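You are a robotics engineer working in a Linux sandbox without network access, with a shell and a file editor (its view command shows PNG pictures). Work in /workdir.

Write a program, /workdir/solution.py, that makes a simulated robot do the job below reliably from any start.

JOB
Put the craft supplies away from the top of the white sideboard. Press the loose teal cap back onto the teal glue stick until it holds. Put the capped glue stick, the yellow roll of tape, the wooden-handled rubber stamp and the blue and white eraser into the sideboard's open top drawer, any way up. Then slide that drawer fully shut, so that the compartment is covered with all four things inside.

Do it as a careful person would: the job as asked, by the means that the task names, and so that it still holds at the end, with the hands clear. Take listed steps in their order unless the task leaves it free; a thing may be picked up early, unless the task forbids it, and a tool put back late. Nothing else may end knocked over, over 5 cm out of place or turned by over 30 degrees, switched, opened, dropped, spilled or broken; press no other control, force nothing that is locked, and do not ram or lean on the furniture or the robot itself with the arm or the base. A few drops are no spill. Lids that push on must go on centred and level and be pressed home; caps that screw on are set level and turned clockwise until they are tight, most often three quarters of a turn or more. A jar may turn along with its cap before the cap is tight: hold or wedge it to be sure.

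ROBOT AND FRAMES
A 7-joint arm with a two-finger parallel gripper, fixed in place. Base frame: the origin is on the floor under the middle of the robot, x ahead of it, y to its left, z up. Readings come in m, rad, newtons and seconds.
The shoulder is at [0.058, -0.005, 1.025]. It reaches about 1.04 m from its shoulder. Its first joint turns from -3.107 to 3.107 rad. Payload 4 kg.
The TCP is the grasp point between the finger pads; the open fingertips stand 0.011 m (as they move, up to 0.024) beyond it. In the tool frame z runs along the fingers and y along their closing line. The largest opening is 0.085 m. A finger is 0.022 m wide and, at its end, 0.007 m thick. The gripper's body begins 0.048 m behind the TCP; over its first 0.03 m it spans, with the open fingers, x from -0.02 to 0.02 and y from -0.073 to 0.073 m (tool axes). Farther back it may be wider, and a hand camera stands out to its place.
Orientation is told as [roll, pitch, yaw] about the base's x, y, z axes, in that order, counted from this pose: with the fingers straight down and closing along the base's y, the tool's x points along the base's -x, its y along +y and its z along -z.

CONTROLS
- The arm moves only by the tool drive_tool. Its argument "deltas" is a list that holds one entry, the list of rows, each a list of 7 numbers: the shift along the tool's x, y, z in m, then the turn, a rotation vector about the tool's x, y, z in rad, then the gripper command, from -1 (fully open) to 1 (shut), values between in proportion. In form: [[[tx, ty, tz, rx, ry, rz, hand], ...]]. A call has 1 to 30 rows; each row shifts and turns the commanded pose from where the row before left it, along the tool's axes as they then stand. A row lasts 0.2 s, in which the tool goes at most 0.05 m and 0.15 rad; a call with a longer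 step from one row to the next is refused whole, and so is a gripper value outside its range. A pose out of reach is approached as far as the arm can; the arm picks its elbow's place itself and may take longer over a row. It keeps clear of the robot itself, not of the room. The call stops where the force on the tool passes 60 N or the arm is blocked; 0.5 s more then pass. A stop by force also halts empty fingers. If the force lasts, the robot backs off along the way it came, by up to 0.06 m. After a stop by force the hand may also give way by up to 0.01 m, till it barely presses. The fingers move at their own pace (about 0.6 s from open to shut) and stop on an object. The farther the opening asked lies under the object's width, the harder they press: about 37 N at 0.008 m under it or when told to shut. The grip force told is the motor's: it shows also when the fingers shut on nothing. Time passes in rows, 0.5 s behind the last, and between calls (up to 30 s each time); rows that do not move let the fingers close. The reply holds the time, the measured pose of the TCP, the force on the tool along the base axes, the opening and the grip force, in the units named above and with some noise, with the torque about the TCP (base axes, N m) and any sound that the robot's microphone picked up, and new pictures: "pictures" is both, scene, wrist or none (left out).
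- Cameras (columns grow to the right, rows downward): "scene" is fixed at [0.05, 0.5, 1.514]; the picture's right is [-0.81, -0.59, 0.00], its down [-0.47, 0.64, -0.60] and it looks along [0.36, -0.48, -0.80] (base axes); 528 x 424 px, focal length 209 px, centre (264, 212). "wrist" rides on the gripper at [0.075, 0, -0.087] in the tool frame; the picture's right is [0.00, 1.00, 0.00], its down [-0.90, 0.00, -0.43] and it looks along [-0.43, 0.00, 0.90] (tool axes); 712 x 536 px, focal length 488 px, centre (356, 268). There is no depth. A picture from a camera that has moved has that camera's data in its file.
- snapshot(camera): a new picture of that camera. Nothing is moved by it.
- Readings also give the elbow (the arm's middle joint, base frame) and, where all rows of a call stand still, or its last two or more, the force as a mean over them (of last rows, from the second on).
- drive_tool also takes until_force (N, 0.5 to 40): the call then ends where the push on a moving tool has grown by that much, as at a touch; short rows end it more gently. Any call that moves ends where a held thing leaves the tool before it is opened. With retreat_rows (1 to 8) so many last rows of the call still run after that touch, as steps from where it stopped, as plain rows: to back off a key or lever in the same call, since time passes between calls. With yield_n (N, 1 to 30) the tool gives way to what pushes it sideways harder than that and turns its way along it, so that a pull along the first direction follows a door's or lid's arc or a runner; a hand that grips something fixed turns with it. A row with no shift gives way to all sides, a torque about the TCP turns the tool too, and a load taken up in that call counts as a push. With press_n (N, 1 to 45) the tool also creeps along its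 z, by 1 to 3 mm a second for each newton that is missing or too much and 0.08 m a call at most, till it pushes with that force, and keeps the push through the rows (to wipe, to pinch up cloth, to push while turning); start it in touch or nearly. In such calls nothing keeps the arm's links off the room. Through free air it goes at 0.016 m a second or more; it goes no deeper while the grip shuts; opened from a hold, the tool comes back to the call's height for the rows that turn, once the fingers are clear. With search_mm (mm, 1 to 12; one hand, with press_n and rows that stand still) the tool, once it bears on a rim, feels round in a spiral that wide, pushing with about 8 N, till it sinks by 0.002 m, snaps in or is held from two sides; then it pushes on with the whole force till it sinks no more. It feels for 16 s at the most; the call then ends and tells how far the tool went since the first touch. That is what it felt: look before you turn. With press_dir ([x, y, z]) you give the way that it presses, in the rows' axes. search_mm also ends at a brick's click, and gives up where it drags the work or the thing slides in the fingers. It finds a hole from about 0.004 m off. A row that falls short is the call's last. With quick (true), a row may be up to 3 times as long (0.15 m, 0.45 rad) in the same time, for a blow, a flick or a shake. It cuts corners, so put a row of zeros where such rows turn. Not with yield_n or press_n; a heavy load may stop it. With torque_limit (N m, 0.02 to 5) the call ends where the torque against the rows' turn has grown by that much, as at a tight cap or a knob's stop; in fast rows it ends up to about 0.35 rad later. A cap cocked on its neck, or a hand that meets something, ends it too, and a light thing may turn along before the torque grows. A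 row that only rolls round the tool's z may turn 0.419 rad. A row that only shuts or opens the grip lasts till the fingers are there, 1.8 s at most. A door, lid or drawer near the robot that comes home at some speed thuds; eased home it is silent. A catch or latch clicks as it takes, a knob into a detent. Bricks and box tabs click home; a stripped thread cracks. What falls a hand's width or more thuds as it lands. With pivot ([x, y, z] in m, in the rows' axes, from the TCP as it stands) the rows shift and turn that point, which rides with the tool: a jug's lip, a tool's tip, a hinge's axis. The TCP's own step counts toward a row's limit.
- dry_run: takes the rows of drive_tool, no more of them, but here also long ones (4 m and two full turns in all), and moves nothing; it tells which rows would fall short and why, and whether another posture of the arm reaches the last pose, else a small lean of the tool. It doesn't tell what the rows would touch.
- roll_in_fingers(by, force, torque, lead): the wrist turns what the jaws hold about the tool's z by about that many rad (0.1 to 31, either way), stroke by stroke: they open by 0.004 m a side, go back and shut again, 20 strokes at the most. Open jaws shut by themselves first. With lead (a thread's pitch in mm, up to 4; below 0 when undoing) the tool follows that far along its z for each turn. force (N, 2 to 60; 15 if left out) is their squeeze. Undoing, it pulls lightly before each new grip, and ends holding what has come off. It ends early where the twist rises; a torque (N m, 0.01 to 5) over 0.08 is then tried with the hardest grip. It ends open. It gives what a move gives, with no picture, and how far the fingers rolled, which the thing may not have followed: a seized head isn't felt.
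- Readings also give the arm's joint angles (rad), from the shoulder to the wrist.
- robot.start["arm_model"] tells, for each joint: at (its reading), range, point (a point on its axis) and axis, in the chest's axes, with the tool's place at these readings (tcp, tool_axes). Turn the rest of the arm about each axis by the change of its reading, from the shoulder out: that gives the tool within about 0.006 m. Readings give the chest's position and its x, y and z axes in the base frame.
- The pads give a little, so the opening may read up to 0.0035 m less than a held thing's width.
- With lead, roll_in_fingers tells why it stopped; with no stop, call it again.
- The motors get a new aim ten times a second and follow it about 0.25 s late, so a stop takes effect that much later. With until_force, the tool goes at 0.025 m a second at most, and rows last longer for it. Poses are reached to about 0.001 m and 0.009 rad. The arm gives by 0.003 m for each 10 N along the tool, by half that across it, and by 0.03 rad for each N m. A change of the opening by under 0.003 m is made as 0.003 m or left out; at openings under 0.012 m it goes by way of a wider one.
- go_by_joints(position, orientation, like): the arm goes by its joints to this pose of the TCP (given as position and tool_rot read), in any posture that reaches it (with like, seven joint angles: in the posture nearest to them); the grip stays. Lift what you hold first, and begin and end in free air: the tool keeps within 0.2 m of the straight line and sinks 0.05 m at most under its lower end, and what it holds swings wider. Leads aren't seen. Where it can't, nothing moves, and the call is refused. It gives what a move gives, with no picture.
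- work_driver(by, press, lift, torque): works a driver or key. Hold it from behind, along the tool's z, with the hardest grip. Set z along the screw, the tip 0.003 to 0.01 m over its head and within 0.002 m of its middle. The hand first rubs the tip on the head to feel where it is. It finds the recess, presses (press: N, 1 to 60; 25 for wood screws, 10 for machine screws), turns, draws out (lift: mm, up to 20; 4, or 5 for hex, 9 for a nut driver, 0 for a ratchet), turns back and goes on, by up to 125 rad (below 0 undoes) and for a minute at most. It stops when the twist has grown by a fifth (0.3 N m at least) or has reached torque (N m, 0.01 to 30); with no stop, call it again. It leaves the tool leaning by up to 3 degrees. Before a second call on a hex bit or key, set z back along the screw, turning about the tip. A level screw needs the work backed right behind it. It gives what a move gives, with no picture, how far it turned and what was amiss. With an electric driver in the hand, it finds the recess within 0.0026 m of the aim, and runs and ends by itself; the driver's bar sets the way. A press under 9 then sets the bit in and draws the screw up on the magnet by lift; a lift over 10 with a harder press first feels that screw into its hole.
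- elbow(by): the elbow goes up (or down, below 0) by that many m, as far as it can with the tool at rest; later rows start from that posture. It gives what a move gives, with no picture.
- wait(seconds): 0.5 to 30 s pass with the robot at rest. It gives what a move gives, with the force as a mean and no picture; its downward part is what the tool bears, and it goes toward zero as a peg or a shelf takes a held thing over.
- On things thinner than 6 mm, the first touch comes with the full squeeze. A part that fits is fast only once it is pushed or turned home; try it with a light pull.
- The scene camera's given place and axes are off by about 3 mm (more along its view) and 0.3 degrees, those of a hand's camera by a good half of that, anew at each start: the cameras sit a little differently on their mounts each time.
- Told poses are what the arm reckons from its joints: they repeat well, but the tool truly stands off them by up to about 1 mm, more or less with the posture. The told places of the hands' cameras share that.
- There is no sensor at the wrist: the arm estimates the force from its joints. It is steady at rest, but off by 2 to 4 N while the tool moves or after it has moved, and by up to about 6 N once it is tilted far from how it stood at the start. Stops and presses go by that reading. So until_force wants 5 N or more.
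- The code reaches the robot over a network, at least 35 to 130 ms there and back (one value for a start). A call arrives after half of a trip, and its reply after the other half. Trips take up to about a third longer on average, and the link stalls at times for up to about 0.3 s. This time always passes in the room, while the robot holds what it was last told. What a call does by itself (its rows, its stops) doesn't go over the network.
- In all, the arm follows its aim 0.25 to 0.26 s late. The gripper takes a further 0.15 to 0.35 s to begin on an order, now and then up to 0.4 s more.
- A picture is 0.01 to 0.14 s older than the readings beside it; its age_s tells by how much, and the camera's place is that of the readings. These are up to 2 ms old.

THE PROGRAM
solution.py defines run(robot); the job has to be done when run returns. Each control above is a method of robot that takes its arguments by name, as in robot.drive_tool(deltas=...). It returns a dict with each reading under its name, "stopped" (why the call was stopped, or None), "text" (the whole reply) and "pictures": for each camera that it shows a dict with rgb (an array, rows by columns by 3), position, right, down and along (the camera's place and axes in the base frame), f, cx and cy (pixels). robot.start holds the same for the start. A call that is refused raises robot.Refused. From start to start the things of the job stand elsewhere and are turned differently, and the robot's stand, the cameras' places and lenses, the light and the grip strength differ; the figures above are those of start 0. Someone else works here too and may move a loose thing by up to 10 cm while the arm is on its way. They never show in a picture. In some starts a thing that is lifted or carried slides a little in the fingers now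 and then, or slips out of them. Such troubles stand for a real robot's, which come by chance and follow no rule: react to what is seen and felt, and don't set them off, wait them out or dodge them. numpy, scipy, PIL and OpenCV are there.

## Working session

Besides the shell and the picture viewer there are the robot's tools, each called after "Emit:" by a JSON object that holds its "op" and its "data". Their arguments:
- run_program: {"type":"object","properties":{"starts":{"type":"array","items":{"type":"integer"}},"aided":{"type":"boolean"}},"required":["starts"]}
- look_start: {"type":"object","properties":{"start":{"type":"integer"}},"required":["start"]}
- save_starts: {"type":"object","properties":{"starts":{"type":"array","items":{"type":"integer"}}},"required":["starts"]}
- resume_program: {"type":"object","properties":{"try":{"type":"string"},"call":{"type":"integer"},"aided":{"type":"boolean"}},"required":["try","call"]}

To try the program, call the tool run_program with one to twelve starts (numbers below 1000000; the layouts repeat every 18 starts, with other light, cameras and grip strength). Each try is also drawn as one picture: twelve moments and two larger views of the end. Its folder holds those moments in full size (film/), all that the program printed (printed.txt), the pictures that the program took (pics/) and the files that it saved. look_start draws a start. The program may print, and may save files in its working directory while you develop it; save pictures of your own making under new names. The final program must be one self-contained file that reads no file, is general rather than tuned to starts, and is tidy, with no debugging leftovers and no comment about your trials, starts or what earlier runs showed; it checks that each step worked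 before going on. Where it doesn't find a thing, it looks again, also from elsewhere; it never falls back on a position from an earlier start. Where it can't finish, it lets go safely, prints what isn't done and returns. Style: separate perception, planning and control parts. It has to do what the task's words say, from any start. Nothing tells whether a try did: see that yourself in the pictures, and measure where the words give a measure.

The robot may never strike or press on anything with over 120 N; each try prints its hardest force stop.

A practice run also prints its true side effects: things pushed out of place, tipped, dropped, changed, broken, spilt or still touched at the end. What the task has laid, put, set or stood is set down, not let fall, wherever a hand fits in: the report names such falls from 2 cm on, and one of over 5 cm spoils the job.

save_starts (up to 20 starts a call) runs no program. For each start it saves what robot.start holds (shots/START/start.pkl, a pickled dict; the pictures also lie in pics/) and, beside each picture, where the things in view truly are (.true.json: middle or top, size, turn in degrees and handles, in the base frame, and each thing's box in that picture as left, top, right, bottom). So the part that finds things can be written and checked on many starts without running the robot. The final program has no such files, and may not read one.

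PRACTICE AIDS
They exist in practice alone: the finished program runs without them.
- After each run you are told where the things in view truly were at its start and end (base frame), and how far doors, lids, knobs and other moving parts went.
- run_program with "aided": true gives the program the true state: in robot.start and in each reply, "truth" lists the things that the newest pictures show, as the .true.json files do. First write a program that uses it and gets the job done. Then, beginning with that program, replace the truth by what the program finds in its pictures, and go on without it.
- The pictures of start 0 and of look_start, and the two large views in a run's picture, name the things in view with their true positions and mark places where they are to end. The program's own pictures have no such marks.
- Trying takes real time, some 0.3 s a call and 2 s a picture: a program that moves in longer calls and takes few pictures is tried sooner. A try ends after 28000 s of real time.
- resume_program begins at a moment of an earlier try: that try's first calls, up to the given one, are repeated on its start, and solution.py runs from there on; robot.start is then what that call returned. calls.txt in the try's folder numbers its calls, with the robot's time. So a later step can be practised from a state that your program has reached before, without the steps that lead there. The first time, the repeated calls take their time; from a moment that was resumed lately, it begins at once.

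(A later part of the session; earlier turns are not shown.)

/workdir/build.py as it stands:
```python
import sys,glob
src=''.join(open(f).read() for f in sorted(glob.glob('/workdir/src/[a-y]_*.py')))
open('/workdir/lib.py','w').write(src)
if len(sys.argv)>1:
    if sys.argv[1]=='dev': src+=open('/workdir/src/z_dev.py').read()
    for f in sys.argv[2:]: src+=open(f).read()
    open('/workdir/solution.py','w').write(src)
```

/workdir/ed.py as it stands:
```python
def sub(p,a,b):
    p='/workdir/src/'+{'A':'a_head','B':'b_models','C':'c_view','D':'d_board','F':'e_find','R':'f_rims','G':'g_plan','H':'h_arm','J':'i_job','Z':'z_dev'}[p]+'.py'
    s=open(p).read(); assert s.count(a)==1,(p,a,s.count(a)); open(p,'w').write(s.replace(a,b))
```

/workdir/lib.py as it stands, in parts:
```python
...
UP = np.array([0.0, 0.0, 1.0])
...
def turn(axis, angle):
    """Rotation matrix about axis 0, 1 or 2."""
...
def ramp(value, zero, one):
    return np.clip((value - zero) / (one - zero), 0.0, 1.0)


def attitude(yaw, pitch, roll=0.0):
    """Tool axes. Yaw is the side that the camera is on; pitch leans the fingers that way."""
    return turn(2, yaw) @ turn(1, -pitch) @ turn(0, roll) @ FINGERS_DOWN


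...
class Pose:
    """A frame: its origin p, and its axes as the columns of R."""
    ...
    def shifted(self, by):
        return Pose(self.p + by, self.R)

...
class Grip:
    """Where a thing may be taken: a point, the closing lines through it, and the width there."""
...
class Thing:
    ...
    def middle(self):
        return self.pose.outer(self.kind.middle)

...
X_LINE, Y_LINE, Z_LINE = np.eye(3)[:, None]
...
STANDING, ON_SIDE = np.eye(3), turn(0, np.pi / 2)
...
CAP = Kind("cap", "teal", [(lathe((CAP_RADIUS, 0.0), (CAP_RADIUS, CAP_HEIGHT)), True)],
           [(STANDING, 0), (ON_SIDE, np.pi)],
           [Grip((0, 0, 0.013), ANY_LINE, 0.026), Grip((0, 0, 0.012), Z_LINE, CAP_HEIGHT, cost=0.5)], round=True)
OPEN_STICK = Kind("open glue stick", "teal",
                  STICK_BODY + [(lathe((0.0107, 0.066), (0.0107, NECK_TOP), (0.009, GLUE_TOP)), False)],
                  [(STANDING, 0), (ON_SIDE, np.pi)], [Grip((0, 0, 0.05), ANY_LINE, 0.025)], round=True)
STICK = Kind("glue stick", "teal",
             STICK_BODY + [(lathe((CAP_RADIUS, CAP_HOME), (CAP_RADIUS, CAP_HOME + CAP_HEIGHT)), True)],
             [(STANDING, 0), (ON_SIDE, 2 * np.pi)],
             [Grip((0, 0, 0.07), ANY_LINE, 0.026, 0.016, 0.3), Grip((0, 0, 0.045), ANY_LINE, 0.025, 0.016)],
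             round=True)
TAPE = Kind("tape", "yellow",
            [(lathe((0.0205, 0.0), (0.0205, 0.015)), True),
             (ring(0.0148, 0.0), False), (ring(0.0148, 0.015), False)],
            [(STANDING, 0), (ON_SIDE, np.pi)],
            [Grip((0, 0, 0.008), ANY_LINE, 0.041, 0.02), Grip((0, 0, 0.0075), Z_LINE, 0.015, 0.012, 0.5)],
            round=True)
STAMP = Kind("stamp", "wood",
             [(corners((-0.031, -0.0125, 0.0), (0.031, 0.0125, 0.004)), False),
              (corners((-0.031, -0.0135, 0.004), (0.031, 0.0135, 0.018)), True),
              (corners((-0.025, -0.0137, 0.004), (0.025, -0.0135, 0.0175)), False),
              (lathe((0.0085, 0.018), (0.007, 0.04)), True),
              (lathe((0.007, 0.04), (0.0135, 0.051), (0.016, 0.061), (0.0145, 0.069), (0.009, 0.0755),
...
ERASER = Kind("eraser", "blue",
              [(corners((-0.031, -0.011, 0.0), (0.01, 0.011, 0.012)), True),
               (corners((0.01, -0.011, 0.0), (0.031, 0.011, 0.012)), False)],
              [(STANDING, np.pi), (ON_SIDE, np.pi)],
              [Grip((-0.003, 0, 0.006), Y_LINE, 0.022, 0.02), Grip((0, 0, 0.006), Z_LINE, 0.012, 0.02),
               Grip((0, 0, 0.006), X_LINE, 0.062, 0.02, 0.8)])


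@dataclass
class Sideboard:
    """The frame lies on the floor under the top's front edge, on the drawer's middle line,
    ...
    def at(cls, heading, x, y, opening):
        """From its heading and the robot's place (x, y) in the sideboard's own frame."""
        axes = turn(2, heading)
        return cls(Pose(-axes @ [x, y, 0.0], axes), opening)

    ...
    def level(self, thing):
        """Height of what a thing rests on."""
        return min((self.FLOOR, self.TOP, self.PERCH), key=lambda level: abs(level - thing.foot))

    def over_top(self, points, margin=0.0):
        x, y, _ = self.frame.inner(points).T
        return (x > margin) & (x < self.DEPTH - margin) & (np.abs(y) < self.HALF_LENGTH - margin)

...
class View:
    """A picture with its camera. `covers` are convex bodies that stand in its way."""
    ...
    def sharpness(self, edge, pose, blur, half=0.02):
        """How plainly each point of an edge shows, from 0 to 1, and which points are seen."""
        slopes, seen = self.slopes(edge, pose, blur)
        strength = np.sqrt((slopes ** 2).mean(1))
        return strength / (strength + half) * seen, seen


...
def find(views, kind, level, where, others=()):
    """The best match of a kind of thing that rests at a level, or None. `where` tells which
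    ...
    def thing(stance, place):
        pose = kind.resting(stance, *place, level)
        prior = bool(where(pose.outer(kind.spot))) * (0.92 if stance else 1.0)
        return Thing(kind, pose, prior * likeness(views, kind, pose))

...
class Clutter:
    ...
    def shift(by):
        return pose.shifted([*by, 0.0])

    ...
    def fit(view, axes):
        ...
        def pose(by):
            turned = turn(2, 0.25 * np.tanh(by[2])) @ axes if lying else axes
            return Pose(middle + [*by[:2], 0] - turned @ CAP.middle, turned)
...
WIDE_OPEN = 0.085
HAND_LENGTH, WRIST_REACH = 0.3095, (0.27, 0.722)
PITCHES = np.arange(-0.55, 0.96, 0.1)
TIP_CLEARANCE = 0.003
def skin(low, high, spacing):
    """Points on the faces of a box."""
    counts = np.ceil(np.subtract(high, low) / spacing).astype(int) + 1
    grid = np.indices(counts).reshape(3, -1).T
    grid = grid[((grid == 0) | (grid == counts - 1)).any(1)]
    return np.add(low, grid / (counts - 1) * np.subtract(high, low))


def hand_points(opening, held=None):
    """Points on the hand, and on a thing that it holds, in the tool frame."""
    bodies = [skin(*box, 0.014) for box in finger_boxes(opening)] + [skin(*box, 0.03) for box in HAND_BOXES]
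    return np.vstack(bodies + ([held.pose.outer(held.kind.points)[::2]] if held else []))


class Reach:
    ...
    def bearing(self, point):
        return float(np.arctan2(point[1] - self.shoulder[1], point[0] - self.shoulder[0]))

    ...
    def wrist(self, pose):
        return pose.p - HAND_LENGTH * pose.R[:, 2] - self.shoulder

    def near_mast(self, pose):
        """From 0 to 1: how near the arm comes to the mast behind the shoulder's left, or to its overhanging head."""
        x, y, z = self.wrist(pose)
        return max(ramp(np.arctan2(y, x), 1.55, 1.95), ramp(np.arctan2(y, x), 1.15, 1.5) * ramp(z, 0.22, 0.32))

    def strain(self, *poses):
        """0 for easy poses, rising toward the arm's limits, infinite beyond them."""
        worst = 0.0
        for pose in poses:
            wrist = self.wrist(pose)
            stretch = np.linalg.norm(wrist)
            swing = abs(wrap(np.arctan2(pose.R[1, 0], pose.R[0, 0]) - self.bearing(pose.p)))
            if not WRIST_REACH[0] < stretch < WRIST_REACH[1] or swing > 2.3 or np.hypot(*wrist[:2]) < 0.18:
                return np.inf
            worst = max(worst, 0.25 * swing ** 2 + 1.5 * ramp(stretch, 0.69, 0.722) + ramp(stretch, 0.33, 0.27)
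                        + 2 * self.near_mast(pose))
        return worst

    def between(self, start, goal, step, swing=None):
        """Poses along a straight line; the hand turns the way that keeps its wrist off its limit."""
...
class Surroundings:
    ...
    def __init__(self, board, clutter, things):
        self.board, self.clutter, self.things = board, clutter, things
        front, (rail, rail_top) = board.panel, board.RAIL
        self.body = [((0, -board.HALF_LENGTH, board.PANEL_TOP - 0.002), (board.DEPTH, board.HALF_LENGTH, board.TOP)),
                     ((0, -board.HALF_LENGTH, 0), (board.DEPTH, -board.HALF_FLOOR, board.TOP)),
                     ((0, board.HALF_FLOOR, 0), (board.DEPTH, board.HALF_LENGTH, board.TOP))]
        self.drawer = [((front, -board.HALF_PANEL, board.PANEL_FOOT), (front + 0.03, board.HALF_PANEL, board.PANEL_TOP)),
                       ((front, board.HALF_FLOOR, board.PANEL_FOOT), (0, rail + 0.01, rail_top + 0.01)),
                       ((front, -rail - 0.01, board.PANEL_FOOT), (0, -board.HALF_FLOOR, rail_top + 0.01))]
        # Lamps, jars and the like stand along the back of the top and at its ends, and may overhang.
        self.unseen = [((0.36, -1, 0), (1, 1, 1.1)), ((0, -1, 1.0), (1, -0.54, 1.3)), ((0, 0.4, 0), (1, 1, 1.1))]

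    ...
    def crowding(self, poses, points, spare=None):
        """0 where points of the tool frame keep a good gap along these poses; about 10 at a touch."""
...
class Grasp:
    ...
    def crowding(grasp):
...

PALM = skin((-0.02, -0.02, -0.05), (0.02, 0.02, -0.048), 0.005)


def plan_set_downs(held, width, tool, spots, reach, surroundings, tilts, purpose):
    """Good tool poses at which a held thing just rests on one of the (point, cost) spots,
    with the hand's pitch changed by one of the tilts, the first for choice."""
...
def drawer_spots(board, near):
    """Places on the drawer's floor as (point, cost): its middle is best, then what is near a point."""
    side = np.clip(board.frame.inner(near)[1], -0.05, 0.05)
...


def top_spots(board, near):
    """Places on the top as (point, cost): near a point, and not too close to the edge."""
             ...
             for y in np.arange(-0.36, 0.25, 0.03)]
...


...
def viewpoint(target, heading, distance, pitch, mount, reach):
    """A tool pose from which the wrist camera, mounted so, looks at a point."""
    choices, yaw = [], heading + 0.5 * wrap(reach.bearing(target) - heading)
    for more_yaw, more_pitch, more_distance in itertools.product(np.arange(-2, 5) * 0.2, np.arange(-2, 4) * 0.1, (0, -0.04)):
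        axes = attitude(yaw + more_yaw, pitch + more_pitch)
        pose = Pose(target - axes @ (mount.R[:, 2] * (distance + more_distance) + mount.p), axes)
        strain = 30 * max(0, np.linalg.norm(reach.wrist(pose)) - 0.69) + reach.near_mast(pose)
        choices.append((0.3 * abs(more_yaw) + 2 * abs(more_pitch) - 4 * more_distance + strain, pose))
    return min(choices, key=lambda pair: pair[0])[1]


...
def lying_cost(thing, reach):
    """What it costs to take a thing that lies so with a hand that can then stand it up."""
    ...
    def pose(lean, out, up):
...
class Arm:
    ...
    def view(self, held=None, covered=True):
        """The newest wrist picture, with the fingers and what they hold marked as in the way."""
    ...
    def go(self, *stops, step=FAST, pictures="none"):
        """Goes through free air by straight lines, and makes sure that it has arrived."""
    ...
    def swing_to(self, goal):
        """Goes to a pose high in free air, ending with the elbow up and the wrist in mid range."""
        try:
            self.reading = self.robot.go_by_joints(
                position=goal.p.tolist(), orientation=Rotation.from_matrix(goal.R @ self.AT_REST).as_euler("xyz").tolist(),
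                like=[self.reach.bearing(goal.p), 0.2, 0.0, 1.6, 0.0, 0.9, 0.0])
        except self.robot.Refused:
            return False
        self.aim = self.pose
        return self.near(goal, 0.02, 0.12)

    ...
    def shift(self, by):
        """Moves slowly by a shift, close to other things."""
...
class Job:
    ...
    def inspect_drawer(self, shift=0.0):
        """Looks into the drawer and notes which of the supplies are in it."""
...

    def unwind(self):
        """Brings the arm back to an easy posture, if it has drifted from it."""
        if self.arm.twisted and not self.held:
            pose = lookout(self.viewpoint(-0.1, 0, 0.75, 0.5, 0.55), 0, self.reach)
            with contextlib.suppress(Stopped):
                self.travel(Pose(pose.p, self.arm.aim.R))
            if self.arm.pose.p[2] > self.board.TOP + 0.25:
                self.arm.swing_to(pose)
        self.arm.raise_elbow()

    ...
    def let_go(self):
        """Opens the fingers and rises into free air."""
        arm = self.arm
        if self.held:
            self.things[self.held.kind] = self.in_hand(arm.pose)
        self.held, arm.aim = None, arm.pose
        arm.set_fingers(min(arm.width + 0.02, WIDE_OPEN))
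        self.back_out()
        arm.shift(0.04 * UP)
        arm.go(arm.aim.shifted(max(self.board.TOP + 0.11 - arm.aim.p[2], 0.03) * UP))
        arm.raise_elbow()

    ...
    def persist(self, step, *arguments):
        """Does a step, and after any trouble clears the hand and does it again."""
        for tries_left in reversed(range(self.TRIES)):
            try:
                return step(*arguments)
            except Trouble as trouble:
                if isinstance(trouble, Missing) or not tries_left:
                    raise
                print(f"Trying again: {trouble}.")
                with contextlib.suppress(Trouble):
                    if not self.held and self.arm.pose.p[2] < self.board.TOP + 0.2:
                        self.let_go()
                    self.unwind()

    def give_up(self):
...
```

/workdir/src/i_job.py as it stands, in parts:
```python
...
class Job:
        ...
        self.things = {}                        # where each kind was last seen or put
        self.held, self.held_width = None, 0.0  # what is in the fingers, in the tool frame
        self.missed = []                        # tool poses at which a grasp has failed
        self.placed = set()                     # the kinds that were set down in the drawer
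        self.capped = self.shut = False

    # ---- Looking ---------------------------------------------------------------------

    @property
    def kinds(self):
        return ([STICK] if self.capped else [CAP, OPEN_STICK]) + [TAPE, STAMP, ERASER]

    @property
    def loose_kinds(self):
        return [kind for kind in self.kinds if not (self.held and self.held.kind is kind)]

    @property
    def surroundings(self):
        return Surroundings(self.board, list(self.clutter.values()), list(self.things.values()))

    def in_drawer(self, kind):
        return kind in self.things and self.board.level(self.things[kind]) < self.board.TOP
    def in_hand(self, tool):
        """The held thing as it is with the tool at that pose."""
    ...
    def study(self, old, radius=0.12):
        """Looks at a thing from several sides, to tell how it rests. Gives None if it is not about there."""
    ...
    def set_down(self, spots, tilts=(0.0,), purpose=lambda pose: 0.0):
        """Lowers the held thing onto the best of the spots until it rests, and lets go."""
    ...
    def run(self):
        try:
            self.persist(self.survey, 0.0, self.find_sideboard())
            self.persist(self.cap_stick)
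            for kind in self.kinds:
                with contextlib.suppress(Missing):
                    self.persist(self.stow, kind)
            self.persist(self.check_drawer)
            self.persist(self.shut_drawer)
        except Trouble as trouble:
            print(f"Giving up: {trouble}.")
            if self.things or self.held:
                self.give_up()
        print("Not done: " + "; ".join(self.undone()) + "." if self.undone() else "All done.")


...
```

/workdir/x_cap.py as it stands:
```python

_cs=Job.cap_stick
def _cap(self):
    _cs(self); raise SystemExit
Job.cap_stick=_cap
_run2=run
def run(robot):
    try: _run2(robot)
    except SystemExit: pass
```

```bash
cd /workdir && sed -n '/#76 /,$p' runs/033_start2/trace.txt | grep -vE "fit_rims|^=find <(tape|stamp|eraser)|^=find None|^>locate|^=locate|^>choose_grasp|^>refresh|^=can_do|^=plan_set|^=stand_up|dry|^!" | sed -E 's/, /,/g; s/ F\[[^]]*\]//' | cut -c1-175 | head -32; sed -n '/belief/,$p' runs/033_start11/trace.txt | grep -vE "fit_rims|^=find <(tape|stamp|eraser)|^=find None|^>locate|^=locate|^>choose_grasp|^=plan_grasps|^>refresh|^=can_do True|^=plan_set|^=stand_up" | sed -E 's/, /,/g; s/ F\[[^]]*\]//' | cut -c1-165 | head -12
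```

```text
  #76 9 t191.8 p[0.7286,0.1651,0.8652] w0.0249 q[0.3,1.1,-0.6,0.8,1.1,1.4,1.3] until_force=6 STOP: the force on the tool changed by as much as was asked; the commanded   g22.3
>let_go _
  #77 5 t193.8 p[0.7286,0.1651,0.8652] w0.0449 q[0.3,1.1,-0.6,0.8,1.1,1.4,1.3]   g0.0 
  #78 6 t195.5 p[0.728,0.1653,0.9052] w0.0449 q[0.3,1.1,-0.6,0.8,1.1,1.5,1.3]   g0.1 
  #79 3 t196.7 p[0.7276,0.1649,0.9349] w0.0449 q[0.3,1.1,-0.6,0.7,1.1,1.6,1.4]   g0.0 
>pick _ cap _
=plan_grasps [<grasp <[0.7302,0.2435,0.8286] [0.87,0.25,0.0]> 0.026 0.052> <grasp <[0.7308,0.2431,0.8286] [1.05,0.25,0.0]> 0.026 0.052> ..]
>let_go _
  #86 5 t200.6 p[0.7276,0.1649,0.9346] w0.0649 q[0.3,1.1,-0.6,0.7,1.1,1.6,1.4]   g0.1 
  #87 6 t202.3 p[0.7272,0.166,0.9752] w0.0649 q[0.3,1.0,-0.6,0.7,1.0,1.6,1.4]   g0.0 
  #88 3 t203.5 p[0.7274,0.1652,1.0054] w0.0649 q[0.3,1.0,-0.6,0.6,1.0,1.7,1.5]   g0.0 
>cap_stick _
>study _ <cap [0.7345,0.1547,0.886] up1.00 L0.00> 0.01
  #89 26 t205.5 p[0.7199,0.1753,1.0082] w0.0851 q[0.4,1.2,-0.5,0.0,1.0,1.9,1.6]   g0.0 PIC31
  TEXT out of reach,approached as far as the arm can: row 4 (row 4: joint 4 at its end (1 is at the shoulder); short by 0.003 m and 0.052 rad)
  TRUTH glue stick [0.689,0.184,0.813] -> [0.731,0.162,0.842] tilt 0
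>cap_stick _
>study _ <cap [0.7345,0.1547,0.886] up1.00 L0.00> 0.01
  #90 24 t206.7 p[0.7172,0.1756,1.0076] w0.0851 q[0.4,1.2,-0.5,0.0,1.0,1.9,1.6]   g0.0 PIC32
  TEXT out of reach,approached as far as the arm can: row 2 (row 2: joint 4 at its end (1 is at the shoulder); short by 0.004 m and 0.07 rad)
>cap_stick _
>study _ <cap [0.7345,0.1547,0.886] up1.00 L0.00> 0.01
  #91 24 t207.8 p[0.7159,0.1758,1.0075] w0.0851 q[0.4,1.2,-0.6,0.0,1.0,1.9,1.5]   g0.1 PIC33
  TEXT out of reach,approached as far as the arm can: row 2 (row 2: joint 4 at its end (1 is at the shoulder); short by 0.004 m and 0.07 rad)
>cap_stick _
>study _ <cap [0.7345,0.1547,0.886] up1.00 L0.00> 0.01
  #92 23 t209.2 p[0.7136,0.1774,1.0073] w0.0851 q[0.4,1.2,-0.6,0.0,1.0,1.9,1.5]   g0.0 PIC34
  TEXT out of reach,approached as far as the arm can: row 2 (row 2: joint 4 at its end (1 is at the shoulder); short by 0.004 m and 0.07 rad)
>cap_stick _
>study _ <cap [0.7345,0.1547,0.886] up1.00 L0.00> 0.01
  #93 23 t210.6 p[0.7118,0.1779,1.0079] w0.0851 q[0.4,1.2,-0.6,0.1,1.0,1.9,1.5]   g0.2 PIC35
  TEXT out of reach,approached as far as the arm can: row 2 (row 2: joint 4 at its end (1 is at the shoulder); short by 0.004 m and 0.07 rad)
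note belief shifted [ 0.0187 -0.0683  0.    ]
>measure_fit _ <[-0.0045,-0.0,0.0294] [-1.24,0.12,0.33]> 0.0028
=plan_stick_views [[<[0.7877,-0.0762,0.8412] [-0.07,0.35,-0.0]> <[0.7907,-0.0339,0.8412] [-0.07,0.35,-0.0]>] [<[0.7884,-0.0663,0.8412] [-0.07,0.35,-0.0]> <[0.7914,-0
  #14 17 t47.3 p[0.7789,-0.0833,0.8615] w0.0 q[-0.0,0.9,0.2,1.1,-0.1,0.8,-0.1] STOP: the held thing left the tool; the commanded pose is now the measured   g21.4 PIC
  TRUTH glue stick cap [0.73,-0.134,0.812] -> [0.791,-0.114,0.813] tilt 89
!measure_fit Trouble the cap slipped out of the fingers
!cap_stick Trouble the cap slipped out of the fingers
>let_go _
  #15 5 t49.3 p[0.7789,-0.0834,0.8618] w0.0202 q[-0.0,0.9,0.2,1.1,-0.1,0.8,-0.1]   g0.0 
  #16 6 t51.0 p[0.7791,-0.0835,0.9021] w0.0202 q[-0.0,0.9,0.2,1.0,-0.1,0.9,-0.1]   g0.1 
  #17 3 t52.2 p[0.7786,-0.0833,0.9322] w0.0202 q[-0.0,0.8,0.2,1.0,-0.1,1.0,-0.1]   g0.0 
>cap_stick _
```

```bash
cd /workdir && python - <<'E'
from ed import sub
sub('G','''HAND_LENGTH, WRIST_REACH = 0.3095, (0.27, 0.722)
''','''HAND_LENGTH = 0.3095
WRIST_REACH, EASY_REACH = (0.27, 0.722), (0.33, 0.69)      # from the shoulder to the wrist
''')
sub('G','''            worst = max(worst, 0.25 * swing ** 2 + 1.5 * ramp(stretch, 0.69, 0.722) + ramp(stretch, 0.33, 0.27)
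                        + 2 * self.near_mast(pose))
        return worst
''','''            folded, stretched = ramp(stretch, np.array(EASY_REACH), np.array(WRIST_REACH))
            worst = max(worst, 0.25 * swing ** 2 + folded + 1.5 * stretched + 2 * self.near_mast(pose))
        return worst

    def drawn_in(self, pose):
        """The pose, moved toward the shoulder on its level until it is within easy reach."""
        x, y, z = self.wrist(pose)
        share = np.sqrt(max(EASY_REACH[1] ** 2 - z ** 2, 0.01)) / np.hypot(x, y)
        return pose.shifted(min(share - 1, 0.0) * np.array([x, y, 0.0]))
''')
sub('G','reach.wrist(pose)) - 0.69)','reach.wrist(pose)) - EASY_REACH[1])')
sub('J','''        arm.go(arm.aim.shifted(max(self.board.TOP + 0.11 - arm.aim.p[2], 0.03) * UP))
''','''        above = arm.aim.shifted(max(self.board.TOP + 0.11 - arm.aim.p[2], 0.03) * UP)
        arm.go(*([above] if self.reach.strain(above) < np.inf else []), self.reach.drawn_in(above))
''')
sub('J','''    def unwind(self):
        """Brings the arm back to an easy posture, if it has drifted from it."""
        if self.arm.twisted and not self.held:''','''    def unwind(self, stuck=False):
        """Brings the arm back to an easy posture, if it has drifted from it or is stuck."""
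        if (stuck or self.arm.twisted) and not self.held:''')
sub('J','''                with contextlib.suppress(Trouble):
                    if not self.held and self.arm.pose.p[2] < self.board.TOP + 0.2:
                        self.let_go()
                    self.unwind()''','''                if not self.held and self.arm.pose.p[2] < self.board.TOP + 0.2:
                    with contextlib.suppress(Trouble):
                        self.let_go()
                self.unwind(isinstance(trouble, Stopped))''')
E
python build.py dev x_cap.py; grep -n "^7[5-8]\|^ *7[5-8]" runs/033_start2/calls.txt | cut -c1-100
```

```text
75:75 189.6 s drive_tool
76:76 191.8 s drive_tool
77:77 193.8 s drive_tool
78:78 195.5 s drive_tool
```

Emit:
{"op": "resume_program", "data": {"try": "033_start2", "call": 79, "aided": true}}

```text
start 2: the program ran to its end; ended at 197 s after 0 calls; force stops 0; side effects: none; picture: runs/034_start2/film.png
truly, at the start (base frame, m): glue stick middle [0.686, 0.237, 0.842], turned -101.0 degrees; washi tape roll middle [0.897, 0.041, 0.807], turned -6.0 degrees; top sideboard drawer inside top [0.58, 0.27, 0.576], turned -90.0 degrees; rubber stamp middle [0.81, -0.151, 0.839], turned 100.0 degrees; eraser middle [0.722, 0.092, 0.806], turned 46.0 degrees; top sideboard drawer middle [0.518, 0.27, 0.628], slid to 0.28 (shut 0.0, open 0.348); glue stick cap middle [0.73, 0.157, 0.812], turned 0.0 degrees
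truly, at the end (base frame, m): glue stick middle [0.731, 0.162, 0.842], turned 92.0 degrees; washi tape roll middle [0.897, 0.041, 0.807], turned -6.0 degrees; top sideboard drawer inside top [0.58, 0.27, 0.576], turned -90.0 degrees; rubber stamp middle [0.81, -0.151, 0.839], turned 100.0 degrees; eraser middle [0.722, 0.092, 0.806], turned 46.0 degrees; top sideboard drawer middle [0.518, 0.27, 0.628], slid to 0.28 (shut 0.0, open 0.348); glue stick cap middle [0.735, 0.244, 0.812], turned -45.0 degrees; measuring jug middle [0.968, 0.237, 0.872], turned -60.0 degrees; sponge middle [0.728, -0.11, 0.816]; tall glass middle [0.986, 0.035, 0.875], turned 0.0 degrees; kitchen scale middle [0.798, 0.447, 0.809], turned -90.0 degrees; Advent journal cover middle [0.938, -0.131, 0.819], turned to -0.0 degrees (shut 0.0, open 175.0); Advent journal middle [0.938, -0.129, 0.81], turned -90.0 degrees; water mister middle [1.008, 0.447, 0.912], turned -90.0 degrees; water mister trigger middle [1.008, 0.478, 0.98], turned to -0.0 degrees (shut 0.0, open 20.0)
truly, parts that move: top sideboard drawer slides from 0 (shut) to 348 (open) mm: 280 at the start, 280 to 280 on the way, 280 at the end; kitchen scale tare button slides from 0 (shut) to 2 (open) mm: -0 at the start, -0 to -0 on the way, -0 at the end; water mister trigger turns from 0 (shut) to 20 (open) degrees: -0 at the start, -0 to -0 on the way, -0 at the end; book press platen slides from 0 (shut) to 56 (open) mm: 0 at the start, 0 to 0 on the way, 0 at the end; Advent journal cover turns from 0 (shut) to 175 (open) degrees: -0 at the start, -0 to -0 on the way, -0 at the end
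rm = Arm(robot)
               ~~~^^^^^^^
  File "solution.py", line 1225, in __init__
    self.mount = self.pose.inverse() @ self.view().camera
                                       ~~~~~~~~~^^
  File "solution.py", line 1253, in view
    return View(self.reading["pictures"]["wrist"], [self.pose.outer(body) for body in covers])
                ~~~~~~~~~~~~~~~~~~~~~~~~^^^^^^^^^
KeyError: 'wrist'
```

```bash
cd /workdir && cat > x_stuck.py <<'E'

_run3=run
class _Fresh:
    def __init__(s,r):
        s._r=r; s.Refused=r.Refused; s.start=dict(r.start); s.start.update(r.drive_tool(deltas=[[[0,0,0,0,0,0,-1]]],pictures='both'))
    def __getattr__(s,n): return getattr(s._r,n)
def _fs(self):
    self.board=Sideboard.at(0.0,-0.638,-0.27,0.28); return None
Job.find_sideboard=_fs
def run(robot): _run3(_Fresh(robot))
E
python build.py dev x_cap.py x_stuck.py
```

```text
(no output)
```

Emit:
{"op": "resume_program", "data": {"try": "033_start2", "call": 90, "aided": true}}

```text
start 2: the program ran to its end; ended at 269 s after 27 calls; force stops 0; side effects: glue stick/cap is still touched; picture: runs/035_start2/film.png
truly, at the start (base frame, m): glue stick middle [0.686, 0.237, 0.842], turned -101.0 degrees; washi tape roll middle [0.897, 0.041, 0.807], turned -6.0 degrees; top sideboard drawer inside top [0.58, 0.27, 0.576], turned -90.0 degrees; rubber stamp middle [0.81, -0.151, 0.839], turned 100.0 degrees; eraser middle [0.722, 0.092, 0.806], turned 46.0 degrees; top sideboard drawer middle [0.518, 0.27, 0.628], slid to 0.28 (shut 0.0, open 0.348); glue stick cap middle [0.73, 0.157, 0.812], turned 0.0 degrees
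truly, at the end (base frame, m): glue stick middle [0.732, 0.162, 0.86], turned 92.0 degrees; top sideboard drawer inside top [0.58, 0.27, 0.576], turned -90.0 degrees; rubber stamp middle [0.81, -0.151, 0.839], turned 100.0 degrees; eraser middle [0.722, 0.092, 0.806], turned 46.0 degrees; top sideboard drawer middle [0.518, 0.27, 0.628], slid to 0.28 (shut 0.0, open 0.348); glue stick cap middle [0.733, 0.162, 0.897], turned -23.0 degrees; measuring jug middle [0.968, 0.237, 0.872], turned -60.0 degrees; art brush middle [0.972, 0.05, 0.924], turned 94.0 degrees; art brush middle [0.983, 0.057, 0.926], turned 98.0 degrees; sponge middle [0.728, -0.11, 0.816]; tall glass middle [0.986, 0.035, 0.875], turned 0.0 degrees; art brush middle [1.0, 0.052, 0.926], turned 50.0 degrees; kitchen scale middle [0.798, 0.447, 0.809], turned -90.0 degrees; Advent journal middle [0.938, -0.129, 0.81], turned -90.0 degrees; Advent journal cover middle [0.938, -0.131, 0.819], turned to -0.0 degrees (shut 0.0, open 175.0); water mister middle [1.008, 0.447, 0.912], turned -90.0 degrees
truly, parts that move: top sideboard drawer slides from 0 (shut) to 348 (open) mm: 280 at the start, 280 to 280 on the way, 280 at the end; Advent journal cover turns from 0 (shut) to 175 (open) degrees: -0 at the start, -0 to -0 on the way, -0 at the end; water mister trigger turns from 0 (shut) to 20 (open) degrees: -0 at the start, -0 to -0 on the way, -0 at the end; kitchen scale tare button slides from 0 (shut) to 2 (open) mm: -0 at the start, -0 to -0 on the way, -0 at the end; book press platen slides from 0 (shut) to 56 (open) mm: 0 at the start, 0 to 0 on the way, 0 at the end; middle sideboard drawer slides from 0 (shut) to 348 (open) mm: 0 at the start, 0 to 0 on the way, 0 at the end
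Trying again: the arm fell short of a pose.
```

```bash
cd /workdir && awk 'length>120{print FILENAME":"FNR": "$0}' src/[a-i]_*.py; python -m pyflakes lib.py 2>&1 | head; python - <<'E'
import ast,re
s=open('/workdir/lib.py').read(); t=ast.parse(s)
names=set()
for n in ast.walk(t):
    if isinstance(n,(ast.FunctionDef,ast.ClassDef)): names.add(n.name)
    if isinstance(n,ast.Name) and isinstance(n.ctx,ast.Store): names.add(n.id)
print([n for n in names if len(re.findall(r'\b'+n+r'\b',s))<2])
E
```

```text
src/c_view.py:119:         return cv2.dilate(cv2.morphologyEx(busy, cv2.MORPH_CLOSE, np.ones((15, 15), np.uint8)), np.ones((7, 7), np.uint8))
src/f_rims.py:31:     pose = shift(max(itertools.product(steps, steps), key=lambda by: view.sharpness(edge, shift(by), blur, 0.04)[0].sum()))
src/f_rims.py:87:     best = max(([fit(view, axes) for view in views] for axes in stances), key=lambda fits: sum(score for score, _ in fits))
src/g_plan.py:92:         self.drawer = [((front, -board.HALF_PANEL, board.PANEL_FOOT), (front + 0.03, board.HALF_PANEL, board.PANEL_TOP)),
src/g_plan.py:153:     pad = np.array([(x, 0, tip - z) for x in np.linspace(-0.011, 0.011, 23) for z in np.linspace(0, 0.037, 38)]) @ axes.T
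src/g_plan.py:182:         grasp.crowding = 10 * knock + surroundings.crowding(way + reach.between(grasp.hover, grasp.pose, 0.02), points, thing)
src/g_plan.py:251:     for more_yaw, more_pitch, more_distance in itertools.product(np.arange(-2, 5) * 0.2, np.arange(-2, 4) * 0.1, (0, -0.04)):
src/g_plan.py:263:     eyes = target + np.array([(-0.02, 0.115, 0.26), (-0.02, -0.115, 0.26), (0.09, 0, 0.26), (-0.11, 0, 0.26)]) @ turn(2, bearing).T
src/g_plan.py:291:     return 0.0 if abs(z) > 0.7 else 2 * min(reach.strain(Pose(thing.middle, attitude(np.arctan2(-y, -x), PITCHES[-1]))), 3.0)
src/g_plan.py:315:         pair = sorted((Pose(foot - tool @ held.pose.p, tool) for foot in feet), key=lambda pose: np.linalg.norm(pose.p - start.p))
src/h_arm.py:56:         return View(self.reading["pictures"]["scene"], [np.vstack([a + girth, b + girth]) for a, b in zip(joints, joints[1:])])
src/h_arm.py:95:                 position=goal.p.tolist(), orientation=Rotation.from_matrix(goal.R @ self.AT_REST).as_euler("xyz").tolist(),
src/i_job.py:119:         return find(views, old.kind, self.board.level(old), lambda point: np.linalg.norm(point - old.middle) < radius, others)
src/i_job.py:185:         if self.held and ("left the tool" in (self.arm.reading["stopped"] or "") or self.arm.width < 0.5 * self.held_width):
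src/i_job.py:235:         poses = plan_set_downs(self.held, self.held_width, arm.aim, spots, self.reach, self.surroundings, tilts, purpose)
src/i_job.py:297:             self.set_down(top_spots(board, self.arm.pose.p), tilts + [0.0], lambda pose: lying_cost(self.in_hand(pose), self.reach))
src/i_job.py:304:             self.study(Thing(CAP, Pose(np.array([*self.things[OPEN_STICK].middle[:2], self.board.PERCH]), STANDING)), 0.01)
src/i_job.py:419:                 self.set_down(top_spots(board, arm.pose.p) if board.over_top(arm.pose.p) else drawer_spots(board, arm.pose.p))
src/i_job.py:427:         steps += [f"the {kind.name} is not in the drawer" for kind in (STICK, TAPE, STAMP, ERASER) if kind not in self.placed]
python3.13: No module named pyflakes
['__matmul__', '__post_init__']
```

```bash
cd /workdir && python - <<'E'
from ed import sub
sub('C','''        return cv2.dilate(cv2.morphologyEx(busy, cv2.MORPH_CLOSE, np.ones((15, 15), np.uint8)), np.ones((7, 7), np.uint8))
''','''        busy = cv2.morphologyEx(busy, cv2.MORPH_CLOSE, np.ones((15, 15), np.uint8))
        return cv2.dilate(busy, np.ones((7, 7), np.uint8))
''')
sub('R','''    pose = shift(max(itertools.product(steps, steps), key=lambda by: view.sharpness(edge, shift(by), blur, 0.04)[0].sum()))
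''','''    grid = itertools.product(steps, steps)
    pose = shift(max(grid, key=lambda by: view.sharpness(edge, shift(by), blur, 0.04)[0].sum()))
''')
sub('R','''    best = max(([fit(view, axes) for view in views] for axes in stances), key=lambda fits: sum(score for score, _ in fits))
''','''    best = max(([fit(view, axes) for view in views] for axes in stances),
               key=lambda fits: sum(score for score, _ in fits))
''')
sub('G','''        self.drawer = [((front, -board.HALF_PANEL, board.PANEL_FOOT), (front + 0.03, board.HALF_PANEL, board.PANEL_TOP)),
                       ((front, board.HALF_FLOOR, board.PANEL_FOOT), (0, rail + 0.01, rail_top + 0.01)),
                       ((front, -rail - 0.01, board.PANEL_FOOT), (0, -board.HALF_FLOOR, rail_top + 0.01))]
''','''        self.drawer = [((front, -board.HALF_PANEL, foot), (front + 0.03, board.HALF_PANEL, board.PANEL_TOP)),
                       ((front, board.HALF_FLOOR, foot), (0, rail + 0.01, rail_top + 0.01)),
                       ((front, -rail - 0.01, foot), (0, -board.HALF_FLOOR, rail_top + 0.01))]
''')
sub('G','front, (rail, rail_top) = board.panel, board.RAIL','front, foot, (rail, rail_top) = board.panel, board.PANEL_FOOT, board.RAIL')
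sub('G','''    pad = np.array([(x, 0, tip - z) for x in np.linspace(-0.011, 0.011, 23) for z in np.linspace(0, 0.037, 38)]) @ axes.T
''','''    pad = (PAD + [0, 0, tip]) @ axes.T
''')
sub('G','''

PALM = skin((-0.02, -0.02, -0.05), (0.02, 0.02, -0.048), 0.005)
''','')
sub('G','''def hand_points(opening, held=None):''','''PALM = skin((-0.02, -0.02, -0.05), (0.02, 0.02, -0.048), 0.005)
PAD = np.array([(x, 0, -z) for x in np.linspace(-0.011, 0.011, 23) for z in np.linspace(0, 0.037, 38)])


def hand_points(opening, held=None):''')
sub('G','''        grasp.crowding = 10 * knock + surroundings.crowding(way + reach.between(grasp.hover, grasp.pose, 0.02), points, thing)
''','''        way += reach.between(grasp.hover, grasp.pose, 0.02)
        grasp.crowding = 10 * knock + surroundings.crowding(way, points, thing)
''')
sub('G','''    for more_yaw, more_pitch, more_distance in itertools.product(np.arange(-2, 5) * 0.2, np.arange(-2, 4) * 0.1, (0, -0.04)):
''','''    changes = itertools.product(np.arange(-2, 5) * 0.2, np.arange(-2, 4) * 0.1, (0, -0.04))
    for more_yaw, more_pitch, more_distance in changes:
''')
sub('G','''    eyes = target + np.array([(-0.02, 0.115, 0.26), (-0.02, -0.115, 0.26), (0.09, 0, 0.26), (-0.11, 0, 0.26)]) @ turn(2, bearing).T
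''','''    eyes = [target + turn(2, bearing) @ [x, y, 0.26] for x, y in ((-0.02, 0.115), (-0.02, -0.115), (0.09, 0), (-0.11, 0))]
'''.replace("    eyes = [target + turn(2, bearing) @ [x, y, 0.26] for x, y in ((-0.02, 0.115), (-0.02, -0.115), (0.09, 0), (-0.11, 0))]","    sides = ((-0.02, 0.115), (-0.02, -0.115), (0.09, 0), (-0.11, 0))\n    eyes = [target + turn(2, bearing) @ [x, y, 0.26] for x, y in sides]"))
sub('G','''    return 0.0 if abs(z) > 0.7 else 2 * min(reach.strain(Pose(thing.middle, attitude(np.arctan2(-y, -x), PITCHES[-1]))), 3.0)
''','''    hand = Pose(thing.middle, attitude(np.arctan2(-y, -x), PITCHES[-1]))
    return 0.0 if abs(z) > 0.7 else 2 * min(reach.strain(hand), 3.0)
''')
sub('G','''        pair = sorted((Pose(foot - tool @ held.pose.p, tool) for foot in feet), key=lambda pose: np.linalg.norm(pose.p - start.p))
''','''        pair = [Pose(foot - tool @ held.pose.p, tool) for foot in feet]
        pair.sort(key=lambda pose: np.linalg.norm(pose.p - start.p))
''')
sub('H','''        return View(self.reading["pictures"]["scene"], [np.vstack([a + girth, b + girth]) for a, b in zip(joints, joints[1:])])
''','''        links = [np.vstack([a + girth, b + girth]) for a, b in zip(joints, joints[1:])]
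        return View(self.reading["pictures"]["scene"], links)
''')
sub('H','''        try:
            self.reading = self.robot.go_by_joints(
                position=goal.p.tolist(), orientation=Rotation.from_matrix(goal.R @ self.AT_REST).as_euler("xyz").tolist(),
                like=[self.reach.bearing(goal.p), 0.2, 0.0, 1.6, 0.0, 0.9, 0.0])
''','''        angles = Rotation.from_matrix(goal.R @ self.AT_REST).as_euler("xyz")
        try:
            self.reading = self.robot.go_by_joints(position=goal.p.tolist(), orientation=angles.tolist(),
                                                   like=[self.reach.bearing(goal.p), 0.2, 0.0, 1.6, 0.0, 0.9, 0.0])
''')
sub('J','''        return find(views, old.kind, self.board.level(old), lambda point: np.linalg.norm(point - old.middle) < radius, others)
''','''        return find(views, old.kind, self.board.level(old),
                    lambda point: np.linalg.norm(point - old.middle) < radius, others)
''')
sub('J','''        if self.held and ("left the tool" in (self.arm.reading["stopped"] or "") or self.arm.width < 0.5 * self.held_width):
''','''        if self.held and (self.arm.lost_hold or self.arm.width < 0.5 * self.held_width):
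''')
sub('H','''    @property
    def twisted(self):''','''    @property
    def lost_hold(self):
        return "left the tool" in (self.reading["stopped"] or "")

    @property
    def twisted(self):''')
sub('J','''        poses = plan_set_downs(self.held, self.held_width, arm.aim, spots, self.reach, self.surroundings, tilts, purpose)
''','''        poses = plan_set_downs(self.held, self.held_width, arm.aim, spots, self.reach, self.surroundings,
                               tilts, purpose)
''')
sub('J','''            self.set_down(top_spots(board, self.arm.pose.p), tilts + [0.0], lambda pose: lying_cost(self.in_hand(pose), self.reach))
''','''            self.set_down(top_spots(board, self.arm.pose.p), tilts + [0.0],
                          lambda pose: lying_cost(self.in_hand(pose), self.reach))
''')
sub('J','''            self.study(Thing(CAP, Pose(np.array([*self.things[OPEN_STICK].middle[:2], self.board.PERCH]), STANDING)), 0.01)
''','''            perch = np.array([*self.things[OPEN_STICK].middle[:2], self.board.PERCH])
            self.study(Thing(CAP, Pose(perch, STANDING)), 0.01)
''')
sub('J','''            with contextlib.suppress(Trouble):
                self.set_down(top_spots(board, arm.pose.p) if board.over_top(arm.pose.p) else drawer_spots(board, arm.pose.p))
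''','''            spots = top_spots if board.over_top(arm.pose.p) else drawer_spots
            with contextlib.suppress(Trouble):
                self.set_down(spots(board, arm.pose.p))
''')
sub('J','''        steps += [f"the {kind.name} is not in the drawer" for kind in (STICK, TAPE, STAMP, ERASER) if kind not in self.placed]
''','''        steps += [f"the {kind.name} is not in the drawer" for kind in SUPPLIES if kind not in self.placed]
''')
sub('B','''               Grip((0, 0, 0.006), X_LINE, 0.062, 0.02, 0.8)])
''','''               Grip((0, 0, 0.006), X_LINE, 0.062, 0.02, 0.8)])
SUPPLIES = [STICK, TAPE, STAMP, ERASER]
''')
sub('J','''        return ([STICK] if self.capped else [CAP, OPEN_STICK]) + [TAPE, STAMP, ERASER]
''','''        return SUPPLIES if self.capped else [CAP, OPEN_STICK] + SUPPLIES[1:]
''')
sub('J','''            for kind in self.kinds:
                with contextlib.suppress(Missing):''','''            for kind in SUPPLIES:
                with contextlib.suppress(Missing):''')
E
python build.py dev; awk 'length>120{print FILENAME":"FNR": "$0}' src/[a-i]_*.py; python -c "import lib"; sed -n '/---- The drawer/,$p' src/i_job.py | sed -n 1,12p
```

```text
    # ---- The drawer ------------------------------------------------------------------

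    def check_drawer(self):
        """Looks that all four things are in the drawer, and fetches what turns out not to be."""
        self.inspect_drawer()
        for kind in self.placed - set(self.things):
            try:
                self.persist(self.stow, kind)
            except Missing:
                print(f"The {kind.name} was set down in the drawer, but does not show there or on the top.")

    def shut_drawer(self):
```

```bash
cd /workdir && python - <<'E'
from ed import sub
sub('J','''        """Looks that all four things are in the drawer, and fetches what turns out not to be."""
        self.inspect_drawer()
        for kind in self.placed - set(self.things):
            try:
                self.persist(self.stow, kind)
            except Missing:
                print(f"The {kind.name} was set down in the drawer, but does not show there or on the top.")
''','''        """Looks that all four things are in the drawer, and seeks once more what turns out not to be."""
        self.inspect_drawer()
        for kind in SUPPLIES:
            if kind not in self.placed or kind not in self.things:
                try:
                    self.persist(self.stow, kind)
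                except Missing:
                    print(f"The {kind.name} shows neither in the drawer nor on the top.")
''')
sub('J','''        except Trouble as trouble:
            print(f"Giving up: {trouble}.")''','''        except Exception as trouble:    # whatever went wrong, end with the hand empty and clear
            print(f"Giving up: {trouble}.")''')
E
python build.py dev
```

```text
(no output)
```

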